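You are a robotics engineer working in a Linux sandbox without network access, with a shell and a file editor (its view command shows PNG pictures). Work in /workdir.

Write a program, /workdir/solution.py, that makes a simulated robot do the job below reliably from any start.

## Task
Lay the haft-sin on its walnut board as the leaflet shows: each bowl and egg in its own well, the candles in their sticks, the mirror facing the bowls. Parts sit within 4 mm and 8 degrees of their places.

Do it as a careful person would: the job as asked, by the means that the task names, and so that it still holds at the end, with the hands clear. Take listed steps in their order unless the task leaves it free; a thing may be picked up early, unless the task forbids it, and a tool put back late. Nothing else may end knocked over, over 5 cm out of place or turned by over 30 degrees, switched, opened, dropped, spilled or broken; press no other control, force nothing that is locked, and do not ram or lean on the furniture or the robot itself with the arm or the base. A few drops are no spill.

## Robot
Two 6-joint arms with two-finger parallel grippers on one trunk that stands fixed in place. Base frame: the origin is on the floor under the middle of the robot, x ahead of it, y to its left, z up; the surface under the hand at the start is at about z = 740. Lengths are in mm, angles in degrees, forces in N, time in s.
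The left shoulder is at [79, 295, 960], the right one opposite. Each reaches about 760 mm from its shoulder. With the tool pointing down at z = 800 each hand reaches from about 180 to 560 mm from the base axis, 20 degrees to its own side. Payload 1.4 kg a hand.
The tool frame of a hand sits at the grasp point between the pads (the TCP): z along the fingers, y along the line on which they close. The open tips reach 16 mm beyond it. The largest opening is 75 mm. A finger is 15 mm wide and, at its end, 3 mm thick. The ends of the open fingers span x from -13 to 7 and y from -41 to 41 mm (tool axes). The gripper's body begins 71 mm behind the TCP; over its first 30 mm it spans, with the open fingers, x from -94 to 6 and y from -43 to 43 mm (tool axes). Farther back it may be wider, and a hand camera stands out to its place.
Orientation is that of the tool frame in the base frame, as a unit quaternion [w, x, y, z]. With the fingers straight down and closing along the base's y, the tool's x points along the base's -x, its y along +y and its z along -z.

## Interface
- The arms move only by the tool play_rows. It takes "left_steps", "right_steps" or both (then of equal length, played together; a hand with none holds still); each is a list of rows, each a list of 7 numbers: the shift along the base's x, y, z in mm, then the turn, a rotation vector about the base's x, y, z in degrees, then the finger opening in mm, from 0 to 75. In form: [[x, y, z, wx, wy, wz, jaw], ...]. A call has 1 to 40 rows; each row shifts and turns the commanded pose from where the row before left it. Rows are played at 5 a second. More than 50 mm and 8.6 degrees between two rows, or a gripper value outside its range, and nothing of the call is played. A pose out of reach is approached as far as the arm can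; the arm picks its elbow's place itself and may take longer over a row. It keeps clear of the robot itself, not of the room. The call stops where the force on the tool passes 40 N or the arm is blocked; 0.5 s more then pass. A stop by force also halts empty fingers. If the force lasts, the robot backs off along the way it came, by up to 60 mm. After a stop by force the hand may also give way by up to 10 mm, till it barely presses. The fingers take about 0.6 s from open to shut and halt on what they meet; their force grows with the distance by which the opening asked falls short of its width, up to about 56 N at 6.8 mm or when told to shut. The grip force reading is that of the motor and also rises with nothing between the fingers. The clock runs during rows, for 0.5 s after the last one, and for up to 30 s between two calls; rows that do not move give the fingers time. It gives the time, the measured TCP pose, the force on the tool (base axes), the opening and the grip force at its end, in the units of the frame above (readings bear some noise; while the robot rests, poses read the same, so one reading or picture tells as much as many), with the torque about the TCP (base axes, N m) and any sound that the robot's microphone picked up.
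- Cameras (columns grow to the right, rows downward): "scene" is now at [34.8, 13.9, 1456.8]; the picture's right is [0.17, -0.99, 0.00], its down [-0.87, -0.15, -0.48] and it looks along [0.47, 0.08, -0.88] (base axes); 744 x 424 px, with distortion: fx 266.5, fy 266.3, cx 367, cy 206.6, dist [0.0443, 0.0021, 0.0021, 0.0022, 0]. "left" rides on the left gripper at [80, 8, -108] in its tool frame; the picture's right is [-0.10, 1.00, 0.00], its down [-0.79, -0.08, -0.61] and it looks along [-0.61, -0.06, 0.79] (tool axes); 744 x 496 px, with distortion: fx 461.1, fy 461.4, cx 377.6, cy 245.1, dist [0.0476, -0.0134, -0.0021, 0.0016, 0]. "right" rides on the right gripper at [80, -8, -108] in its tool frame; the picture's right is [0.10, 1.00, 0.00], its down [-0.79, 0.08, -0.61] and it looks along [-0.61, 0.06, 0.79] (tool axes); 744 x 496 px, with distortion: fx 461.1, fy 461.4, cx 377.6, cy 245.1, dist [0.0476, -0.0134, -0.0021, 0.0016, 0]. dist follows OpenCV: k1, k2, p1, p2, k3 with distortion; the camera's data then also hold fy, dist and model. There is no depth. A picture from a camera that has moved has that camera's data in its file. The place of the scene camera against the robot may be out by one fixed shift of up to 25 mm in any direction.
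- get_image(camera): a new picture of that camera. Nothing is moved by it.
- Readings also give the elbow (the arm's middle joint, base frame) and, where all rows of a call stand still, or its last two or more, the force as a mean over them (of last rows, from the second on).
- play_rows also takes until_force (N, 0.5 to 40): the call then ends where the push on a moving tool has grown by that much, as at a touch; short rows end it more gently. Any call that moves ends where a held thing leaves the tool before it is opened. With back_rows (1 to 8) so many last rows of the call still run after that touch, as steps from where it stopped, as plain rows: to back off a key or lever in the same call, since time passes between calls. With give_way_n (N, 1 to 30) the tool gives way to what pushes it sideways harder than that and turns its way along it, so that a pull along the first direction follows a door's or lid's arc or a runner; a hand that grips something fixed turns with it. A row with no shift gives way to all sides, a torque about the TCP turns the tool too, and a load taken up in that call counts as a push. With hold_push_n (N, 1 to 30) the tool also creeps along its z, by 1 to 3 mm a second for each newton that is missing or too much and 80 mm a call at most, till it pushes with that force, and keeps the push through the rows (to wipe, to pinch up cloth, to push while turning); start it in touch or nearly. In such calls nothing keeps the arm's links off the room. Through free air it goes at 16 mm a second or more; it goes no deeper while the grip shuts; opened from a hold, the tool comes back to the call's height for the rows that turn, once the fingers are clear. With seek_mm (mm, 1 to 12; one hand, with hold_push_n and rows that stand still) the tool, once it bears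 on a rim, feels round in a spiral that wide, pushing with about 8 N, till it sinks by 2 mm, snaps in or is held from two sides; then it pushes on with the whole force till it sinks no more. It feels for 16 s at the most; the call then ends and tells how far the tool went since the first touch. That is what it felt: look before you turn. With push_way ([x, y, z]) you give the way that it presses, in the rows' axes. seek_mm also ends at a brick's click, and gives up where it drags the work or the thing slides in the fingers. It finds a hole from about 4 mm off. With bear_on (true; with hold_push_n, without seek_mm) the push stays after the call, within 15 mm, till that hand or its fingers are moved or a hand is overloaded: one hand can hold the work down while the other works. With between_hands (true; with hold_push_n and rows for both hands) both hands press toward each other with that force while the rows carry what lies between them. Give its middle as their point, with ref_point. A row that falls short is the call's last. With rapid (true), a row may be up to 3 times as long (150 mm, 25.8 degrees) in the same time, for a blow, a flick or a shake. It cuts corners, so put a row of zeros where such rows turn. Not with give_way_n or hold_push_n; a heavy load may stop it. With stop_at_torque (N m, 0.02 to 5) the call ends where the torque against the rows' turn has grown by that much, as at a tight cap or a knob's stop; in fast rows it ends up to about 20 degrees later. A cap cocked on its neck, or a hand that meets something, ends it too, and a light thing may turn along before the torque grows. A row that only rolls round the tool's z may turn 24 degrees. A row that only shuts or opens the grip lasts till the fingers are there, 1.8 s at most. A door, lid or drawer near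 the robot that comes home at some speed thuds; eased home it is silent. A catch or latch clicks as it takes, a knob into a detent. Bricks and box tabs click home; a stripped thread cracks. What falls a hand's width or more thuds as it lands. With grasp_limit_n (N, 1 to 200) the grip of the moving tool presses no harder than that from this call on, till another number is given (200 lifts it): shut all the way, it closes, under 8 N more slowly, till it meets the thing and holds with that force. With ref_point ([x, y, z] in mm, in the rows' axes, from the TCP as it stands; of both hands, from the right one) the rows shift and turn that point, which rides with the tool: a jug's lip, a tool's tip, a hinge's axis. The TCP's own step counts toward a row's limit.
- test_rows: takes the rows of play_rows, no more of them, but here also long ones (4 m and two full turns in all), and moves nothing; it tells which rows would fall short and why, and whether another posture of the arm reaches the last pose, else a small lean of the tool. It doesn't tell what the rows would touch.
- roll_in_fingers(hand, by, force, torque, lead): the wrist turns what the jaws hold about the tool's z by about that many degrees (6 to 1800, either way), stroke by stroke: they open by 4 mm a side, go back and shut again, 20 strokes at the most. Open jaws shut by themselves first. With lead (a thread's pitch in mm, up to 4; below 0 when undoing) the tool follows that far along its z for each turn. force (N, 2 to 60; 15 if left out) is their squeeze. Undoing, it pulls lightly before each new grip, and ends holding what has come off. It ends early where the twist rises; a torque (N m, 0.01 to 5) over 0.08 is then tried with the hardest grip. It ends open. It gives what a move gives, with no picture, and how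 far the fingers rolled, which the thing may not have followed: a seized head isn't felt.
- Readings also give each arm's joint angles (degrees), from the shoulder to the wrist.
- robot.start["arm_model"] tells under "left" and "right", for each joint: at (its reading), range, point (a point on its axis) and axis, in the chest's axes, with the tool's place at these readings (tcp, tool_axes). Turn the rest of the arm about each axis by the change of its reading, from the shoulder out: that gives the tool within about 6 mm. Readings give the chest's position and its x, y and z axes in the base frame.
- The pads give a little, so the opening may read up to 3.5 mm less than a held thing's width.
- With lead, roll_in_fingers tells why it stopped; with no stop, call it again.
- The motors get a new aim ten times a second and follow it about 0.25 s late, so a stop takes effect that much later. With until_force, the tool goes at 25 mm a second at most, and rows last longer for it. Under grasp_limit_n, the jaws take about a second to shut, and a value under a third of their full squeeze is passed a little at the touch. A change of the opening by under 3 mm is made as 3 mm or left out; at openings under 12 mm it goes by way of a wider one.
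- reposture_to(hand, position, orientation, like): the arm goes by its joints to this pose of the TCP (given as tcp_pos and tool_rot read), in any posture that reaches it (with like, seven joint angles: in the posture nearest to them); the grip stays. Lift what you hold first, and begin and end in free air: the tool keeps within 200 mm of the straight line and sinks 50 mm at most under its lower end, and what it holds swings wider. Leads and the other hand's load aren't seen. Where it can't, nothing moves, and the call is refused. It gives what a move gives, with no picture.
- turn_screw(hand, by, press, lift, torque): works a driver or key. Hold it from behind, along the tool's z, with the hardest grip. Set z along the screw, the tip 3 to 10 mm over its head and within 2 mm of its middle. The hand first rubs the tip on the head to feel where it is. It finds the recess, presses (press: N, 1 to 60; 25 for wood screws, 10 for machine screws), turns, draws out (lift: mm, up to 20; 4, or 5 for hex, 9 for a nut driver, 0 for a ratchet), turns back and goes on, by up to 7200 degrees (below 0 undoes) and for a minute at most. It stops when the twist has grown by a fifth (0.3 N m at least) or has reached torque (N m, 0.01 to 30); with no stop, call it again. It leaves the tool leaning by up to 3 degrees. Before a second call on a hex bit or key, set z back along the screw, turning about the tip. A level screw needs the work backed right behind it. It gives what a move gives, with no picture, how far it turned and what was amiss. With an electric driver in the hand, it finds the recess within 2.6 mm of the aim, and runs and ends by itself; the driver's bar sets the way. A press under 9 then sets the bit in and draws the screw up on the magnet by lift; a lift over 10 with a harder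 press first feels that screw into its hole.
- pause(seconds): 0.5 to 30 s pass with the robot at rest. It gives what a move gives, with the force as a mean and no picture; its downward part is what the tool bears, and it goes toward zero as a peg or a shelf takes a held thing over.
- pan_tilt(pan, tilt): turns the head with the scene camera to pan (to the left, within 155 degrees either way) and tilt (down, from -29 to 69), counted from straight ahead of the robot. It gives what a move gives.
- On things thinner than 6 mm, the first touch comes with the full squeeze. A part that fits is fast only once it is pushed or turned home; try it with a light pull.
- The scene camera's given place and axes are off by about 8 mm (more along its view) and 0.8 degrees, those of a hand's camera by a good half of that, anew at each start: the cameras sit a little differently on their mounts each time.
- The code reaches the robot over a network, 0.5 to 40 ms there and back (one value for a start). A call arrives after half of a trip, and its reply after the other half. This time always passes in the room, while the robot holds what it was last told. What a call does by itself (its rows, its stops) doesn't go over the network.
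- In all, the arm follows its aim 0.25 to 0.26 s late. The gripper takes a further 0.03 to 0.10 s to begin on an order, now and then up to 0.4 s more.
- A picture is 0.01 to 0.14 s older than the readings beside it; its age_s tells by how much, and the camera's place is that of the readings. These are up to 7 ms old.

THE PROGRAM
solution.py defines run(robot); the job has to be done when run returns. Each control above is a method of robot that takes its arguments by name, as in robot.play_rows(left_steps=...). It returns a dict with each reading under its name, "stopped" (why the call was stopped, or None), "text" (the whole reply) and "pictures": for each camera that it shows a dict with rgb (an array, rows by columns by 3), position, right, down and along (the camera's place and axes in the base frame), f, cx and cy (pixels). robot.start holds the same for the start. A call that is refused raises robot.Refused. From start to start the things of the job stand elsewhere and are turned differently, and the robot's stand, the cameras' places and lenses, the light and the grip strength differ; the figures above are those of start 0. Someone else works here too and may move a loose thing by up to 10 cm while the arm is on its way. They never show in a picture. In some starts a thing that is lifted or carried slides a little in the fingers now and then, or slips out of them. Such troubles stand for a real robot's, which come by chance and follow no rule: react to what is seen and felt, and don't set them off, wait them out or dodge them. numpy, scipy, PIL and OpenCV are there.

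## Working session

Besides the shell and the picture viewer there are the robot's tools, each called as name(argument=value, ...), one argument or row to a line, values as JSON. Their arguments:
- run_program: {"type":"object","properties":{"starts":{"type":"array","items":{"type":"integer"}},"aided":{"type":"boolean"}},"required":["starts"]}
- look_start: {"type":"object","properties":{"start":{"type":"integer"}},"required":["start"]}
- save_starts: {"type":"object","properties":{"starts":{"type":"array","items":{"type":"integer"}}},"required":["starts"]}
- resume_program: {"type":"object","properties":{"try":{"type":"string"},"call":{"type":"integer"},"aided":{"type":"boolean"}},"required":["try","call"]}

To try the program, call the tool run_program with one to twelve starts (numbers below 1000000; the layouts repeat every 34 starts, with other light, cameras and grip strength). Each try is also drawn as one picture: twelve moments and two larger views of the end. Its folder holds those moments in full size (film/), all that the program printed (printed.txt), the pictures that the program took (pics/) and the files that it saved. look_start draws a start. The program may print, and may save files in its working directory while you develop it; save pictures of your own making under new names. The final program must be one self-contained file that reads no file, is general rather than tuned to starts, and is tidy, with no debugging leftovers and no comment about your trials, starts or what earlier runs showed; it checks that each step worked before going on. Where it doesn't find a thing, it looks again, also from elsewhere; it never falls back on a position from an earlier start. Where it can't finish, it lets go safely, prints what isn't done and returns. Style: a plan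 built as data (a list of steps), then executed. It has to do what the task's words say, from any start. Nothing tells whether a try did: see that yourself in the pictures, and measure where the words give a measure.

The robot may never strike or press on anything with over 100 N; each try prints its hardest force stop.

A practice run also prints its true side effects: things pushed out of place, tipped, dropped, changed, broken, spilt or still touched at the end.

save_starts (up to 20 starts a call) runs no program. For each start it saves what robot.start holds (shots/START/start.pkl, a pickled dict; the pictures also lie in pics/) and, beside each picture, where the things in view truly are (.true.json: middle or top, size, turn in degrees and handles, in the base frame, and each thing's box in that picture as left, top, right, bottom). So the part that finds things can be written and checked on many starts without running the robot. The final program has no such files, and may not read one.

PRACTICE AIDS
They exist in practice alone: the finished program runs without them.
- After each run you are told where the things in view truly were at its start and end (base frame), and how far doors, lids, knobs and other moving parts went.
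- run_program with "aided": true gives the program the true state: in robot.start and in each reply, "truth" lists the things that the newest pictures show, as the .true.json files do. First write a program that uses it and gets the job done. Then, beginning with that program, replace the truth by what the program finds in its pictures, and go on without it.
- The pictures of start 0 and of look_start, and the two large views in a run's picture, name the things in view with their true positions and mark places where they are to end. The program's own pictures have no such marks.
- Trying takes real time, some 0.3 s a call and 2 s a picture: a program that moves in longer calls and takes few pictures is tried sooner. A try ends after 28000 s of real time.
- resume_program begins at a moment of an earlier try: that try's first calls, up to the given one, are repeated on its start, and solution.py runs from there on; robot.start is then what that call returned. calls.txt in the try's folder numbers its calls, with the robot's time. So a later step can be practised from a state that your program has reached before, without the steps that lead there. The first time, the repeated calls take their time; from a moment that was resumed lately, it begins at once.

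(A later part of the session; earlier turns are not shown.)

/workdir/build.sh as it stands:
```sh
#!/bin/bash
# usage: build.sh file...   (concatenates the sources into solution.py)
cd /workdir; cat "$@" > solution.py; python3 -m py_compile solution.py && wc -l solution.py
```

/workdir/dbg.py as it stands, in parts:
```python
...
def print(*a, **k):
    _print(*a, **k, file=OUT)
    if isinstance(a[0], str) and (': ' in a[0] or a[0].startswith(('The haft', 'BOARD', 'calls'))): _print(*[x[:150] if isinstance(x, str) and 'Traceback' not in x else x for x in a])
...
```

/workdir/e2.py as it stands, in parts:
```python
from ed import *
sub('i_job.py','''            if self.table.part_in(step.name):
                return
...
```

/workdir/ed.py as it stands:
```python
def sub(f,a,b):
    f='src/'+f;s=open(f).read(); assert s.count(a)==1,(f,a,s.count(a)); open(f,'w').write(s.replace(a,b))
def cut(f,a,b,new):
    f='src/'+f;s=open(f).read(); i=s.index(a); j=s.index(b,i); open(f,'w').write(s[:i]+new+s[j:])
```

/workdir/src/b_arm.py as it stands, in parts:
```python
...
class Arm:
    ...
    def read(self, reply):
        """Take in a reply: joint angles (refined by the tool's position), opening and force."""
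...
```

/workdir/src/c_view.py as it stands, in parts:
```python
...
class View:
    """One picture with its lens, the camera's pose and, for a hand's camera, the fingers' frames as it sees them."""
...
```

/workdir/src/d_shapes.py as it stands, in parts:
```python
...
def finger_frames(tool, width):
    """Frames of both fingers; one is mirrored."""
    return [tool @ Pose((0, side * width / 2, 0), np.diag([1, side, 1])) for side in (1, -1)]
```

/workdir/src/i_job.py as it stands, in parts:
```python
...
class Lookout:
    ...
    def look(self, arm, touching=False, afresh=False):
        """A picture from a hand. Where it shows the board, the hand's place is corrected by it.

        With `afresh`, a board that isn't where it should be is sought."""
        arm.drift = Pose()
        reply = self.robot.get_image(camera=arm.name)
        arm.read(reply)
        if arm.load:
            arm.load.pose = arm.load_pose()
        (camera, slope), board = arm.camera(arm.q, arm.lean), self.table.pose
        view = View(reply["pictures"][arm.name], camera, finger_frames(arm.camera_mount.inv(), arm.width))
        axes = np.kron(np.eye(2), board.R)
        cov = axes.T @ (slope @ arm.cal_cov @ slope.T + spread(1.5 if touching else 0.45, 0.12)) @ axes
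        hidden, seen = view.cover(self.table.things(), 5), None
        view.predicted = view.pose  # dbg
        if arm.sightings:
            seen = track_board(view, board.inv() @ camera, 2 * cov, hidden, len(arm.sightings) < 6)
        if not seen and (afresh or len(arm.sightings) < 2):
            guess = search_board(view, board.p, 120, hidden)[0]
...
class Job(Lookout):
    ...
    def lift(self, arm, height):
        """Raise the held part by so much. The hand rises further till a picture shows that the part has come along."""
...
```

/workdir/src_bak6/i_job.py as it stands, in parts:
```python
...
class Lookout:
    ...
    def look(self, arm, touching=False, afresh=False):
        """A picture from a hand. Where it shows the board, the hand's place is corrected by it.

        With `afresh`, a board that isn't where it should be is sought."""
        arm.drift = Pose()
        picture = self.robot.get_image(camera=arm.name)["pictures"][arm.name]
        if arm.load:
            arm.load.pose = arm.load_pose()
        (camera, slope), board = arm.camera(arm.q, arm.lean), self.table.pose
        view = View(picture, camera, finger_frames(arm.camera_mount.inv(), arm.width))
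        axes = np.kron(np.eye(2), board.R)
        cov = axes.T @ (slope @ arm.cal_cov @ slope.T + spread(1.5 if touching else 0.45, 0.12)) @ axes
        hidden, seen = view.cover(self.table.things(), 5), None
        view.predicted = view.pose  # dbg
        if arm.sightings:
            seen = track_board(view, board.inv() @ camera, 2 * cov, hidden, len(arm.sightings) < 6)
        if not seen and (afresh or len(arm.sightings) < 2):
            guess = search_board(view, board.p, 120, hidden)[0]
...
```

run_program(
  starts=[316,307,308,310,104,107],
  aided=false,
)

```text
start 316: the program ran to its end; ended at 14 s after 5 calls; force stops 0; side effects: none; picture: runs/026_start316/film.png
truly, at the start (base frame, mm): walnut haft-sin board middle [421.0, 0.0, 751.0], turned -89.0 degrees; garlic bowl middle [338.0, 276.0, 772.0], turned -94.0 degrees; sumac bowl middle [427.0, 391.0, 764.0], turned -94.0 degrees; coin bowl middle [501.0, 265.0, 766.0], turned -94.0 degrees; oleaster bowl middle [343.0, 361.0, 768.0], turned -94.0 degrees; apple bowl middle [417.0, 235.0, 779.0], turned -94.0 degrees; sprout bowl middle [507.0, 351.0, 774.0], turned -94.0 degrees; pudding bowl middle [422.0, 313.0, 762.0], turned -94.0 degrees; pink painted egg ornament middle [345.0, -371.0, 776.0], turned -93.0 degrees; brass candlestick middle [430.0, -248.0, 778.0], turned -93.0 degrees; red candle middle [510.0, -251.0, 786.0], turned -93.0 degrees; yellow painted egg ornament middle [350.0, -271.0, 776.0], turned -93.0 degrees; brass candlestick middle [421.0, -404.0, 778.0], turned -93.0 degrees; red candle middle [501.0, -410.0, 786.0], turned -93.0 degrees; brass mirror foot middle [425.0, -326.0, 756.0], turned -93.0 degrees; arched mirror middle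 [518.0, -331.0, 801.0], turned -93.0 degrees
truly, at the end (base frame, mm): walnut haft-sin board middle [421.0, 0.0, 751.0], turned -89.0 degrees; garlic bowl middle [338.0, 276.0, 772.0], turned -94.0 degrees; sumac bowl middle [427.0, 391.0, 764.0], turned -94.0 degrees; coin bowl middle [501.0, 265.0, 766.0], turned -94.0 degrees; oleaster bowl middle [343.0, 361.0, 768.0], turned -94.0 degrees; apple bowl middle [417.0, 235.0, 779.0], turned -94.0 degrees; sprout bowl middle [507.0, 351.0, 774.0], turned -94.0 degrees; pudding bowl middle [422.0, 313.0, 762.0], turned -94.0 degrees; pink painted egg ornament middle [345.0, -371.0, 776.0], turned -93.0 degrees; brass candlestick middle [430.0, -248.0, 778.0], turned -93.0 degrees; red candle middle [510.0, -251.0, 786.0], turned -93.0 degrees; yellow painted egg ornament middle [350.0, -271.0, 776.0], turned -93.0 degrees; brass candlestick middle [421.0, -404.0, 778.0], turned -93.0 degrees; red candle middle [501.0, -410.0, 786.0], turned -93.0 degrees; brass mirror foot middle [425.0, -326.0, 756.0], turned -93.0 degrees; arched mirror middle [518.0, -331.0, 801.0], turned -93.0 degrees
Traceback (most recent call last):
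  File "solution.py", line 2171, in run
    try: _run(Spy(robot))
         ~~~~^^^^^^^^^^^^
  File "solution.py", line 2109, in run
    attempt("Finding the parts", job.take_stock, [step.kind for step in PLAN])
    ~~~~~~~^^^^^^^^^^^^^^^^^^^^^^^^^^^^^^^^^^^^^^^^^^^^^^^^^^^^^^^^^^^^^^^^^^^
  File "solution.py", line 28, in attempt
    action(*arguments)
    ~~~~~~^^^^^^^^^^^^
  File "solution.py", line 1726, in take_stock
    views = self.tour(stops)
  File "solution.py", line 1693, in tour
    return list(self.looks((arm, self.table.pose([x, y * arm.side, 0]), *stance)
  File "solution.py", line 1686, in looks
    yield self.look_at(*stop)
          ~~~~~~~~~~~~^^^^^^^
  File "solution.py", line 1680, in look_at
    return self.look(arm, afresh=afresh)
           ~~~~~~~~~^^^^^^^^^^^^^^^^^^^^
  File "solution.py", line 1650, in look
    arm.read(reply)
    ~~~~~~~~^^^^^^^
  File "solution.py", line 260, in read
    q = np.delete(reply[self.name + "_joint angles"], 2) * DEG
                  ~~~~~^^^^^^^^^^^^^^^^^^^^^^^^^^^^^
KeyError: 'left_joint angles'

calls 5 pics 1 time 13.5 cpu 1

start 307: the program ran to its end; ended at 12 s after 5 calls; force stops 0; side effects: none; picture: runs/026_start307/film.png
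truly, at the start (base frame, mm): walnut haft-sin board middle [416.0, 93.0, 751.0], turned -95.0 degrees; garlic bowl middle [332.0, 369.0, 772.0], turned -90.0 degrees; sumac bowl middle [415.0, 489.0, 764.0], turned -90.0 degrees; coin bowl middle [496.0, 368.0, 766.0], turned -90.0 degrees; oleaster bowl middle [332.0, 455.0, 768.0], turned -90.0 degrees; apple bowl middle [414.0, 333.0, 779.0], turned -90.0 degrees; sprout bowl middle [508.0, 498.0, 774.0], turned -88.0 degrees; pudding bowl middle [414.0, 411.0, 762.0], turned -90.0 degrees; pink painted egg ornament middle [337.0, -275.0, 776.0], turned -90.0 degrees; brass candlestick middle [415.0, -147.0, 778.0], turned -90.0 degrees; red candle middle [495.0, -145.0, 786.0], turned -90.0 degrees; yellow painted egg ornament middle [337.0, -175.0, 776.0], turned -90.0 degrees; brass candlestick middle [415.0, -303.0, 778.0], turned -90.0 degrees; red candle middle [495.0, -305.0, 786.0], turned -90.0 degrees; brass mirror foot middle [427.0, -234.0, 756.0], turned -101.0 degrees; arched mirror middle [508.0, -225.0, 801.0], turned -90.0 degrees
truly, at the end (base frame, mm): walnut haft-sin board middle [416.0, 93.0, 751.0], turned -95.0 degrees; garlic bowl middle [332.0, 369.0, 772.0], turned -90.0 degrees; sumac bowl middle [415.0, 489.0, 764.0], turned -90.0 degrees; coin bowl middle [496.0, 368.0, 766.0], turned -90.0 degrees; oleaster bowl middle [332.0, 455.0, 768.0], turned -90.0 degrees; apple bowl middle [414.0, 333.0, 779.0], turned -90.0 degrees; sprout bowl middle [508.0, 498.0, 774.0], turned -88.0 degrees; pudding bowl middle [414.0, 411.0, 762.0], turned -90.0 degrees; pink painted egg ornament middle [337.0, -275.0, 776.0], turned -90.0 degrees; brass candlestick middle [415.0, -147.0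, 778.0], turned -90.0 degrees; red candle middle [495.0, -145.0, 786.0], turned -90.0 degrees; yellow painted egg ornament middle [337.0, -175.0, 776.0], turned -90.0 degrees; brass candlestick middle [415.0, -303.0, 778.0], turned -90.0 degrees; red candle middle [495.0, -305.0, 786.0], turned -90.0 degrees; brass mirror foot middle [427.0, -234.0, 756.0], turned -101.0 degrees; arched mirror middle [508.0, -225.0, 801.0], turned -90.0 degrees
Traceback (most recent call last):
  File "solution.py", line 2171, in run
    try: _run(Spy(robot))
         ~~~~^^^^^^^^^^^^
  File "solution.py", line 2109, in run
    attempt("Finding the parts", job.take_stock, [step.kind for step in PLAN])
    ~~~~~~~^^^^^^^^^^^^^^^^^^^^^^^^^^^^^^^^^^^^^^^^^^^^^^^^^^^^^^^^^^^^^^^^^^^
  File "solution.py", line 28, in attempt
    action(*arguments)
    ~~~~~~^^^^^^^^^^^^
  File "solution.py", line 1726, in take_stock
    views = self.tour(stops)
  File "solution.py", line 1693, in tour
    return list(self.looks((arm, self.table.pose([x, y * arm.side, 0]), *stance)
  File "solution.py", line 1686, in looks
    yield self.look_at(*stop)
          ~~~~~~~~~~~~^^^^^^^
  File "solution.py", line 1680, in look_at
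    return self.look(arm, afresh=afresh)
           ~~~~~~~~~^^^^^^^^^^^^^^^^^^^^
  File "solution.py", line 1650, in look
    arm.read(reply)
    ~~~~~~~~^^^^^^^
  File "solution.py", line 260, in read
    q = np.delete(reply[self.name + "_joint angles"], 2) * DEG
                  ~~~~~^^^^^^^^^^^^^^^^^^^^^^^^^^^^^
KeyError: 'left_joint angles'

calls 5 pics 1 time 11.7 cpu 1

start 308: the program ran to its end; ended at 12 s after 5 calls; force stops 0; side effects: none; picture: runs/026_start308/film.png
truly, at the start (base frame, mm): walnut haft-sin board middle [516.0, 101.0, 751.0], turned -90.0 degrees; garlic bowl middle [421.0, 368.0, 772.0], turned -92.0 degrees; sumac bowl middle [508.0, 485.0, 764.0], turned -92.0 degrees; coin bowl middle [593.0, 364.0, 766.0], turned 80.0 degrees; oleaster bowl middle [424.0, 454.0, 768.0], turned -92.0 degrees; apple bowl middle [501.0, 330.0, 779.0], turned -92.0 degrees; sprout bowl middle [588.0, 447.0, 774.0], turned -92.0 degrees; pudding bowl middle [505.0, 408.0, 762.0], turned -92.0 degrees; pink painted egg ornament middle [436.0, -272.0, 776.0], turned -91.0 degrees; brass candlestick middle [516.0, -145.0, 778.0], turned -91.0 degrees; red candle middle [596.0, -145.0, 786.0], turned -91.0 degrees; yellow painted egg ornament middle [438.0, -172.0, 776.0], turned -91.0 degrees; brass candlestick middle [499.0, -288.0, 778.0], turned 168.0 degrees; red candle middle [593.0, -305.0, 786.0], turned -91.0 degrees; brass mirror foot middle [515.0, -223.0, 756.0], turned -91.0 degrees; arched mirror middle [608.0, -225.0, 801.0], turned -91.0 degrees
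truly, at the end (base frame, mm): walnut haft-sin board middle [516.0, 101.0, 751.0], turned -90.0 degrees; garlic bowl middle [421.0, 368.0, 772.0], turned -92.0 degrees; sumac bowl middle [508.0, 485.0, 764.0], turned -92.0 degrees; coin bowl middle [593.0, 364.0, 766.0], turned 80.0 degrees; oleaster bowl middle [424.0, 454.0, 768.0], turned -92.0 degrees; apple bowl middle [501.0, 330.0, 779.0], turned -92.0 degrees; sprout bowl middle [588.0, 447.0, 774.0], turned -92.0 degrees; pudding bowl middle [505.0, 408.0, 762.0], turned -92.0 degrees; pink painted egg ornament middle [436.0, -272.0, 776.0], turned -91.0 degrees; brass candlestick middle [516.0, -145.0, 778.0], turned -91.0 degrees; red candle middle [596.0, -145.0, 786.0], turned -91.0 degrees; yellow painted egg ornament middle [438.0, -172.0, 776.0], turned -91.0 degrees; brass candlestick middle [499.0, -288.0, 778.0], turned 168.0 degrees; red candle middle [593.0, -305.0, 786.0], turned -91.0 degrees; brass mirror foot middle [515.0, -223.0, 756.0], turned -91.0 degrees; arched mirror middle [608.0, -225.0, 801.0], turned -91.0 degrees
Traceback (most recent call last):
  File "solution.py", line 2171, in run
    try: _run(Spy(robot))
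         ~~~~^^^^^^^^^^^^
  File "solution.py", line 2109, in run
    attempt("Finding the parts", job.take_stock, [step.kind for step in PLAN])
    ~~~~~~~^^^^^^^^^^^^^^^^^^^^^^^^^^^^^^^^^^^^^^^^^^^^^^^^^^^^^^^^^^^^^^^^^^^
  File "solution.py", line 28, in attempt
    action(*arguments)
    ~~~~~~^^^^^^^^^^^^
  File "solution.py", line 1726, in take_stock
    views = self.tour(stops)
  File "solution.py", line 1693, in tour
    return list(self.looks((arm, self.table.pose([x, y * arm.side, 0]), *stance)
  File "solution.py", line 1686, in looks
    yield self.look_at(*stop)
          ~~~~~~~~~~~~^^^^^^^
  File "solution.py", line 1680, in look_at
    return self.look(arm, afresh=afresh)
           ~~~~~~~~~^^^^^^^^^^^^^^^^^^^^
  File "solution.py", line 1650, in look
    arm.read(reply)
    ~~~~~~~~^^^^^^^
  File "solution.py", line 260, in read
    q = np.delete(reply[self.name + "_joint angles"], 2) * DEG
                  ~~~~~^^^^^^^^^^^^^^^^^^^^^^^^^^^^^
KeyError: 'left_joint angles'

calls 5 pics 1 time 12.4 cpu 1

start 310: the program ran to its end; ended at 13 s after 5 calls; force stops 0; side effects: none; picture: runs/026_start310/film.png
truly, at the start (base frame, mm): walnut haft-sin board middle [502.0, 88.0, 751.0], turned -87.0 degrees; garlic bowl middle [455.0, 366.0, 772.0], turned -91.0 degrees; sumac bowl middle [539.0, 485.0, 764.0], turned -91.0 degrees; oleaster bowl middle [456.0, 452.0, 768.0], turned -91.0 degrees; apple bowl middle [536.0, 329.0, 779.0], turned -91.0 degrees; sprout bowl middle [643.0, 476.0, 774.0], turned -172.0 degrees; pudding bowl middle [538.0, 407.0, 762.0], turned -91.0 degrees; pink painted egg ornament middle [437.0, -275.0, 776.0], turned -90.0 degrees; brass candlestick middle [516.0, -148.0, 778.0],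 turned -90.0 degrees; red candle middle [596.0, -147.0, 786.0], turned -90.0 degrees; yellow painted egg ornament middle [438.0, -175.0, 776.0], turned -90.0 degrees; brass candlestick middle [515.0, -304.0, 778.0], turned -90.0 degrees; red candle middle [595.0, -307.0, 786.0], turned -90.0 degrees; brass mirror foot middle [516.0, -226.0, 756.0], turned -90.0 degrees; arched mirror middle [609.0, -227.0, 801.0], turned -90.0 degrees; white candle tray middle [521.0, -226.0, 750.0], turned -90.0 degrees
truly, at the end (base frame, mm): walnut haft-sin board middle [502.0, 88.0, 751.0], turned -87.0 degrees; garlic bowl middle [455.0, 366.0, 772.0], turned -91.0 degrees; sumac bowl middle [539.0, 485.0, 764.0], turned -91.0 degrees; coin bowl middle [619.0, 363.0, 766.0], turned -91.0 degrees; oleaster bowl middle [456.0, 452.0, 768.0], turned -91.0 degrees; apple bowl middle [536.0, 329.0, 779.0], turned -91.0 degrees; sprout bowl middle [643.0, 476.0, 774.0], turned -172.0 degrees; pudding bowl middle [538.0, 407.0, 762.0], turned -91.0 degrees; pink painted egg ornament middle [437.0, -275.0, 776.0], turned -90.0 degrees; brass candlestick middle [516.0, -148.0, 778.0], turned -90.0 degrees; red candle middle [596.0, -147.0, 786.0], turned -90.0 degrees; yellow painted egg ornament middle [438.0, -175.0, 776.0], turned -90.0 degrees; brass candlestick middle [515.0, -304.0, 778.0], turned -90.0 degrees; red candle middle [595.0, -307.0, 786.0], turned -90.0 degrees; brass mirror foot middle [516.0, -226.0, 756.0], turned -90.0 degrees; arched mirror middle [609.0, -227.0, 801.0], turned -90.0 degrees
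Traceback (most recent call last):
  File "solution.py", line 2171, in run
    try: _run(Spy(robot))
         ~~~~^^^^^^^^^^^^
  File "solution.py", line 2109, in run
    attempt("Finding the parts", job.take_stock, [step.kind for step in PLAN])
    ~~~~~~~^^^^^^^^^^^^^^^^^^^^^^^^^^^^^^^^^^^^^^^^^^^^^^^^^^^^^^^^^^^^^^^^^^^
  File "solution.py", line 28, in attempt
    action(*arguments)
    ~~~~~~^^^^^^^^^^^^
  File "solution.py", line 1726, in take_stock
    views = self.tour(stops)
  File "solution.py", line 1693, in tour
    return list(self.looks((arm, self.table.pose([x, y * arm.side, 0]), *stance)
  File "solution.py", line 1686, in looks
    yield self.look_at(*stop)
          ~~~~~~~~~~~~^^^^^^^
  File "solution.py", line 1680, in look_at
    return self.look(arm, afresh=afresh)
           ~~~~~~~~~^^^^^^^^^^^^^^^^^^^^
  File "solution.py", line 1650, in look
    arm.read(reply)
    ~~~~~~~~^^^^^^^
  File "solution.py", line 260, in read
    q = np.delete(reply[self.name + "_joint angles"], 2) * DEG
                  ~~~~~^^^^^^^^^^^^^^^^^^^^^^^^^^^^^
KeyError: 'left_joint angles'

calls 5 pics 1 time 12.8 cpu 1

start 104: the program ran to its end; ended at 12 s after 5 calls; force stops 0; side effects: none; picture: runs/026_start104/film.png
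truly, at the start (base frame, mm): walnut haft-sin board middle [516.0, 101.0, 751.0], turned -90.0 degrees; garlic bowl middle [421.0, 368.0, 772.0], turned -92.0 degrees; sumac bowl middle [508.0, 485.0, 764.0], turned -92.0 degrees; coin bowl middle [593.0, 364.0, 766.0], turned 80.0 degrees; oleaster bowl middle [424.0, 454.0, 768.0], turned -92.0 degrees; apple bowl middle [501.0, 330.0, 779.0], turned -92.0 degrees; sprout bowl middle [588.0, 447.0, 774.0], turned -92.0 degrees; pudding bowl middle [505.0, 408.0, 762.0], turned -92.0 degrees; pink painted egg ornament middle [436.0, -272.0, 776.0], turned -91.0 degrees; brass candlestick middle [516.0, -145.0, 778.0], turned -91.0 degrees; red candle middle [596.0, -145.0, 786.0], turned -91.0 degrees; yellow painted egg ornament middle [438.0, -172.0, 776.0], turned -91.0 degrees; brass candlestick middle [499.0, -288.0, 778.0], turned 168.0 degrees; red candle middle [593.0, -305.0, 786.0], turned -91.0 degrees; brass mirror foot middle [515.0, -223.0, 756.0], turned -91.0 degrees; arched mirror middle [608.0, -225.0, 801.0], turned -91.0 degrees
truly, at the end (base frame, mm): walnut haft-sin board middle [516.0, 101.0, 751.0], turned -90.0 degrees; garlic bowl middle [421.0, 368.0, 772.0], turned -92.0 degrees; sumac bowl middle [508.0, 485.0, 764.0], turned -92.0 degrees; coin bowl middle [593.0, 364.0, 766.0], turned 80.0 degrees; oleaster bowl middle [424.0, 454.0, 768.0], turned -92.0 degrees; apple bowl middle [501.0, 330.0, 779.0], turned -92.0 degrees; sprout bowl middle [588.0, 447.0, 774.0], turned -92.0 degrees; pudding bowl middle [505.0, 408.0, 762.0], turned -92.0 degrees; pink painted egg ornament middle [436.0, -272.0, 776.0], turned -91.0 degrees; brass candlestick middle [516.0, -145.0,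 778.0], turned -91.0 degrees; red candle middle [596.0, -145.0, 786.0], turned -91.0 degrees; yellow painted egg ornament middle [438.0, -172.0, 776.0], turned -91.0 degrees; brass candlestick middle [499.0, -288.0, 778.0], turned 168.0 degrees; red candle middle [593.0, -305.0, 786.0], turned -91.0 degrees; brass mirror foot middle [515.0, -223.0, 756.0], turned -91.0 degrees; arched mirror middle [608.0, -225.0, 801.0], turned -91.0 degrees
Traceback (most recent call last):
  File "solution.py", line 2171, in run
    try: _run(Spy(robot))
         ~~~~^^^^^^^^^^^^
  File "solution.py", line 2109, in run
    attempt("Finding the parts", job.take_stock, [step.kind for step in PLAN])
    ~~~~~~~^^^^^^^^^^^^^^^^^^^^^^^^^^^^^^^^^^^^^^^^^^^^^^^^^^^^^^^^^^^^^^^^^^^
  File "solution.py", line 28, in attempt
    action(*arguments)
    ~~~~~~^^^^^^^^^^^^
  File "solution.py", line 1726, in take_stock
    views = self.tour(stops)
  File "solution.py", line 1693, in tour
    return list(self.looks((arm, self.table.pose([x, y * arm.side, 0]), *stance)
  File "solution.py", line 1686, in looks
    yield self.look_at(*stop)
          ~~~~~~~~~~~~^^^^^^^
  File "solution.py", line 1680, in look_at
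    return self.look(arm, afresh=afresh)
           ~~~~~~~~~^^^^^^^^^^^^^^^^^^^^
  File "solution.py", line 1650, in look
    arm.read(reply)
    ~~~~~~~~^^^^^^^
  File "solution.py", line 260, in read
    q = np.delete(reply[self.name + "_joint angles"], 2) * DEG
                  ~~~~~^^^^^^^^^^^^^^^^^^^^^^^^^^^^^
KeyError: 'left_joint angles'

calls 5 pics 1 time 12.4 cpu 1

start 107: the program ran to its end; ended at 15 s after 5 calls; force stops 0; side effects: none; picture: runs/026_start107/film.png
truly, at the start (base frame, mm): walnut haft-sin board middle [472.0, 84.0, 751.0], turned -89.0 degrees; garlic bowl middle [397.0, 381.0, 772.0], turned -95.0 degrees; sumac bowl middle [489.0, 495.0, 764.0], turned -95.0 degrees; coin bowl middle [552.0, 347.0, 766.0], turned 16.0 degrees; oleaster bowl middle [404.0, 466.0, 768.0], turned -95.0 degrees; apple bowl middle [476.0, 339.0, 779.0], turned -95.0 degrees; sprout bowl middle [590.0, 485.0, 774.0], turned 71.0 degrees; pudding bowl middle [482.0, 417.0, 762.0], turned -95.0 degrees; pink painted egg ornament middle [387.0, -275.0, 776.0], turned -90.0 degrees; brass candlestick middle [465.0, -147.0, 778.0], turned -90.0 degrees; red candle middle [545.0, -145.0, 786.0], turned -90.0 degrees; yellow painted egg ornament middle [387.0, -175.0, 776.0], turned -90.0 degrees; brass candlestick middle [465.0, -303.0, 778.0], turned -90.0 degrees; red candle middle [545.0, -305.0, 786.0], turned -90.0 degrees; brass mirror foot middle [488.0, -209.0, 756.0], turned 145.0 degrees; arched mirror middle [558.0, -225.0, 801.0], turned -90.0 degrees
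truly, at the end (base frame, mm): walnut haft-sin board middle [472.0, 84.0, 751.0], turned -89.0 degrees; garlic bowl middle [397.0, 381.0, 772.0], turned -95.0 degrees; sumac bowl middle [489.0, 495.0, 764.0], turned -95.0 degrees; coin bowl middle [552.0, 347.0, 766.0], turned 16.0 degrees; apple bowl middle [476.0, 339.0, 779.0], turned -95.0 degrees; sprout bowl middle [590.0, 485.0, 774.0], turned 71.0 degrees; pudding bowl middle [482.0, 417.0, 762.0], turned -95.0 degrees; pink painted egg ornament middle [387.0, -275.0, 776.0], turned -90.0 degrees; brass candlestick middle [465.0, -147.0, 778.0], turned -90.0 degrees; red candle middle [545.0, -145.0, 786.0], turned -90.0 degrees; yellow painted egg ornament middle [387.0, -175.0, 776.0], turned -90.0 degrees; brass candlestick middle [465.0, -303.0, 778.0], turned -90.0 degrees; red candle middle [545.0, -305.0, 786.0], turned -90.0 degrees; brass mirror foot middle [488.0, -209.0, 756.0], turned 145.0 degrees; arched mirror middle [558.0, -225.0, 801.0], turned -90.0 degrees; cream bowl tray middle [482.0, 417.0, 745.0], turned -95.0 degrees
Traceback (most recent call last):
  File "solution.py", line 2171, in run
    try: _run(Spy(robot))
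         ~~~~^^^^^^^^^^^^
  File "solution.py", line 2109, in run
    attempt("Finding the parts", job.take_stock, [step.kind for step in PLAN])
    ~~~~~~~^^^^^^^^^^^^^^^^^^^^^^^^^^^^^^^^^^^^^^^^^^^^^^^^^^^^^^^^^^^^^^^^^^^
  File "solution.py", line 28, in attempt
    action(*arguments)
    ~~~~~~^^^^^^^^^^^^
  File "solution.py", line 1726, in take_stock
    views = self.tour(stops)
  File "solution.py", line 1693, in tour
    return list(self.looks((arm, self.table.pose([x, y * arm.side, 0]), *stance)
  File "solution.py", line 1686, in looks
    yield self.look_at(*stop)
          ~~~~~~~~~~~~^^^^^^^
  File "solution.py", line 1680, in look_at
    return self.look(arm, afresh=afresh)
           ~~~~~~~~~^^^^^^^^^^^^^^^^^^^^
  File "solution.py", line 1650, in look
    arm.read(reply)
    ~~~~~~~~^^^^^^^
  File "solution.py", line 260, in read
    q = np.delete(reply[self.name + "_joint angles"], 2) * DEG
                  ~~~~~^^^^^^^^^^^^^^^^^^^^^^^^^^^^^
KeyError: 'left_joint angles'

calls 5 pics 1 time 14.7 cpu 1
```

```bash
cd /workdir; python3 - <<'EOF'
from ed import *
sub('i_job.py','''        reply = self.robot.get_image(camera=arm.name)
        arm.read(reply)
''','''        picture = self.robot.get_image(camera=arm.name)["pictures"][arm.name]
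''')
sub('i_job.py','''view = View(reply["pictures"][arm.name], camera, finger_frames(''','''view = View(picture, camera, finger_frames(''')
EOF
./build.sh src/*.py dbg.py
```

```text
2173 solution.py
```

run_program(
  starts=[316],
  aided=false,
)

```text
start 316: the program ran to its end; ended at 1048 s after 822 calls; force stops 0; side effects: none; picture: runs/027_start316/film.png
truly, at the start (base frame, mm): walnut haft-sin board middle [421.0, 0.0, 751.0], turned -89.0 degrees; garlic bowl middle [338.0, 276.0, 772.0], turned -94.0 degrees; sumac bowl middle [427.0, 391.0, 764.0], turned -94.0 degrees; coin bowl middle [501.0, 265.0, 766.0], turned -94.0 degrees; oleaster bowl middle [343.0, 361.0, 768.0], turned -94.0 degrees; apple bowl middle [417.0, 235.0, 779.0], turned -94.0 degrees; sprout bowl middle [507.0, 351.0, 774.0], turned -94.0 degrees; pudding bowl middle [422.0, 313.0, 762.0], turned -94.0 degrees; pink painted egg ornament middle [345.0, -371.0, 776.0], turned -93.0 degrees; brass candlestick middle [430.0, -248.0, 778.0], turned -93.0 degrees; red candle middle [510.0, -251.0, 786.0], turned -93.0 degrees; yellow painted egg ornament middle [350.0, -271.0, 776.0], turned -93.0 degrees; brass candlestick middle [421.0, -404.0, 778.0], turned -93.0 degrees; red candle middle [501.0, -410.0, 786.0], turned -93.0 degrees; brass mirror foot middle [425.0, -326.0, 756.0], turned -93.0 degrees; arched mirror middle [518.0, -331.0, 801.0], turned -93.0 degrees
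truly, at the end (base frame, mm): walnut haft-sin board middle [421.0, 0.0, 751.0], turned -89.0 degrees; garlic bowl middle [347.0, 118.0, 782.0], turned -130.0 degrees; sumac bowl middle [348.0, 39.0, 774.0], turned -146.0 degrees; coin bowl middle [350.0, -41.0, 776.0], turned -138.0 degrees; oleaster bowl middle [351.0, -121.0, 778.0], turned -159.0 degrees; apple bowl middle [423.0, 81.0, 789.0], turned -44.0 degrees; sprout bowl middle [425.0, 1.0, 784.0], turned -99.0 degrees; pudding bowl middle [427.0, -79.0, 772.0], turned -110.0 degrees; pink painted egg ornament middle [422.0, 143.0, 786.0], turned 11.0 degrees; brass candlestick middle [501.0, -110.0, 788.0], turned -79.0 degrees; red candle middle [502.0, -109.0, 849.0], turned -67.0 degrees; yellow painted egg ornament middle [428.0, -143.0, 786.0], turned -66.0 degrees; brass candlestick middle [497.0, 114.0, 788.0], turned -36.0 degrees; red candle middle [498.0, 115.0, 849.0], turned -58.0 degrees; brass mirror foot middle [504.0, 3.0, 766.0], turned -89.0 degrees; arched mirror middle [505.0, 3.0, 819.0], turned -89.0 degrees
The haft-sin is laid.
calls 822 pics 240 time 1048.0 cpu 124
```

```bash
cd /workdir; cat > carrylog.py <<'EOF'
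import sys,glob,re,numpy as np
for f in sorted(glob.glob(f'runs/{sys.argv[1]}/log.txt')):
    L=open(f).read().split('\n');lift=[];car=[];sh=[];ev=[]
    for i,l in enumerate(L):
        w=l.split()
        if l.startswith('lifted') : lift.append(float(w[-1])); ev+= [f'{i}:L {w[1]} {w[-1]}'] if lift[-1]>=6 else []
        if l.startswith('carried'): car.append(float(w[-1])); ev+= [f'{i}:C {w[1]} {w[-1]}'] if car[-1]>7 else []
        if l.startswith(('lifted','carried')):
            s=[];j=i-1
            while L[j].startswith('hold'): s.append(float(L[j].split()[-1]));j-=1
            sh.append(max(s)); ev+=[f'{i}:S {w[1]} {max(s)}'] if max(s)<0.55 else []
    if lift: print(f[5:-8],'lift',len(lift),np.percentile(lift,[5,50,95]).round(1),'carry',len(car),np.percentile(car,[50,90,100]).round(1),'share',np.percentile(sh,[0,10,50]).round(2),'+',sum(l.startswith('hold+') for l in L),'|',', '.join(ev))
EOF
python3 carrylog.py '027*'; grep -n -A32 '^== mirror' runs/027_start316/log.txt | grep -v '^.*#' | cut -c1-110
```

```text
027_start316 lift 18 [-2.1  1.2  7.3] carry 92 [0.4 1.3 7. ] share [0.66 0.72 0.8 ] + 93 | 73:L stick 9.57, 77:L stick 6.86, 464:C mirror 7.01
444:== mirror mirror right 30 Grip(width=57, height=58, depth=2, headings=(0,), cost=0, spare=20) mirror 0 2
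446-refit mirror [-0.9  2.3 -1.1] [ 0.  -0.   0.3] 0.86
447-grasp mirror [1.4 0.  0.4] [ 0.1 -0.9  0.1] 1.01 57.6
449-gripped mirror [-1.1 -0.2 -0.2] [ 0.2  0.1 -0.2] 0.89
451-hold mirror [-0.5  0.2  0.3] [-0.2 -0.7 -0.1] 0.84
452-lifted mirror 5.79
454-hold mirror [-0.4  0.   0.2] [-0.2 -0.5 -0.2] 0.81
455-carried mirror 0.24
457-hold mirror [-0.4  0.3  0.2] [-0.3 -0.6  0. ] 0.58
458-hold+ mirror [2.8 0.4 6.2] [-0.4 -0.5  0. ] 0.89
459-carried mirror 6.94
461-hold mirror [-0.4  0.1  0.2] [-0.  -0.6  0.1] 0.86
462-carried mirror 6.98
464-hold mirror [-0.2  0.2  0.1] [-0.1 -0.2  0.1] 0.81
465-carried mirror 7.01
467-hold mirror [-0.3  0.2  0.2] [-0.1 -0.3  0. ] 0.79
468-hold+ mirror [-0.3  0.2  0.2] [-0.1 -0.2  0. ] 0.79
469-lifted mirror 1.04
471-hold mirror [-0.1  0.1  0.2] [-0.1 -0.2 -0.1] 0.85
472-carried mirror 0.2
474-hold mirror [-0.1  0.   0.1] [ 0.  -0.1  0. ] 0.9
475-carried mirror 0.28
```

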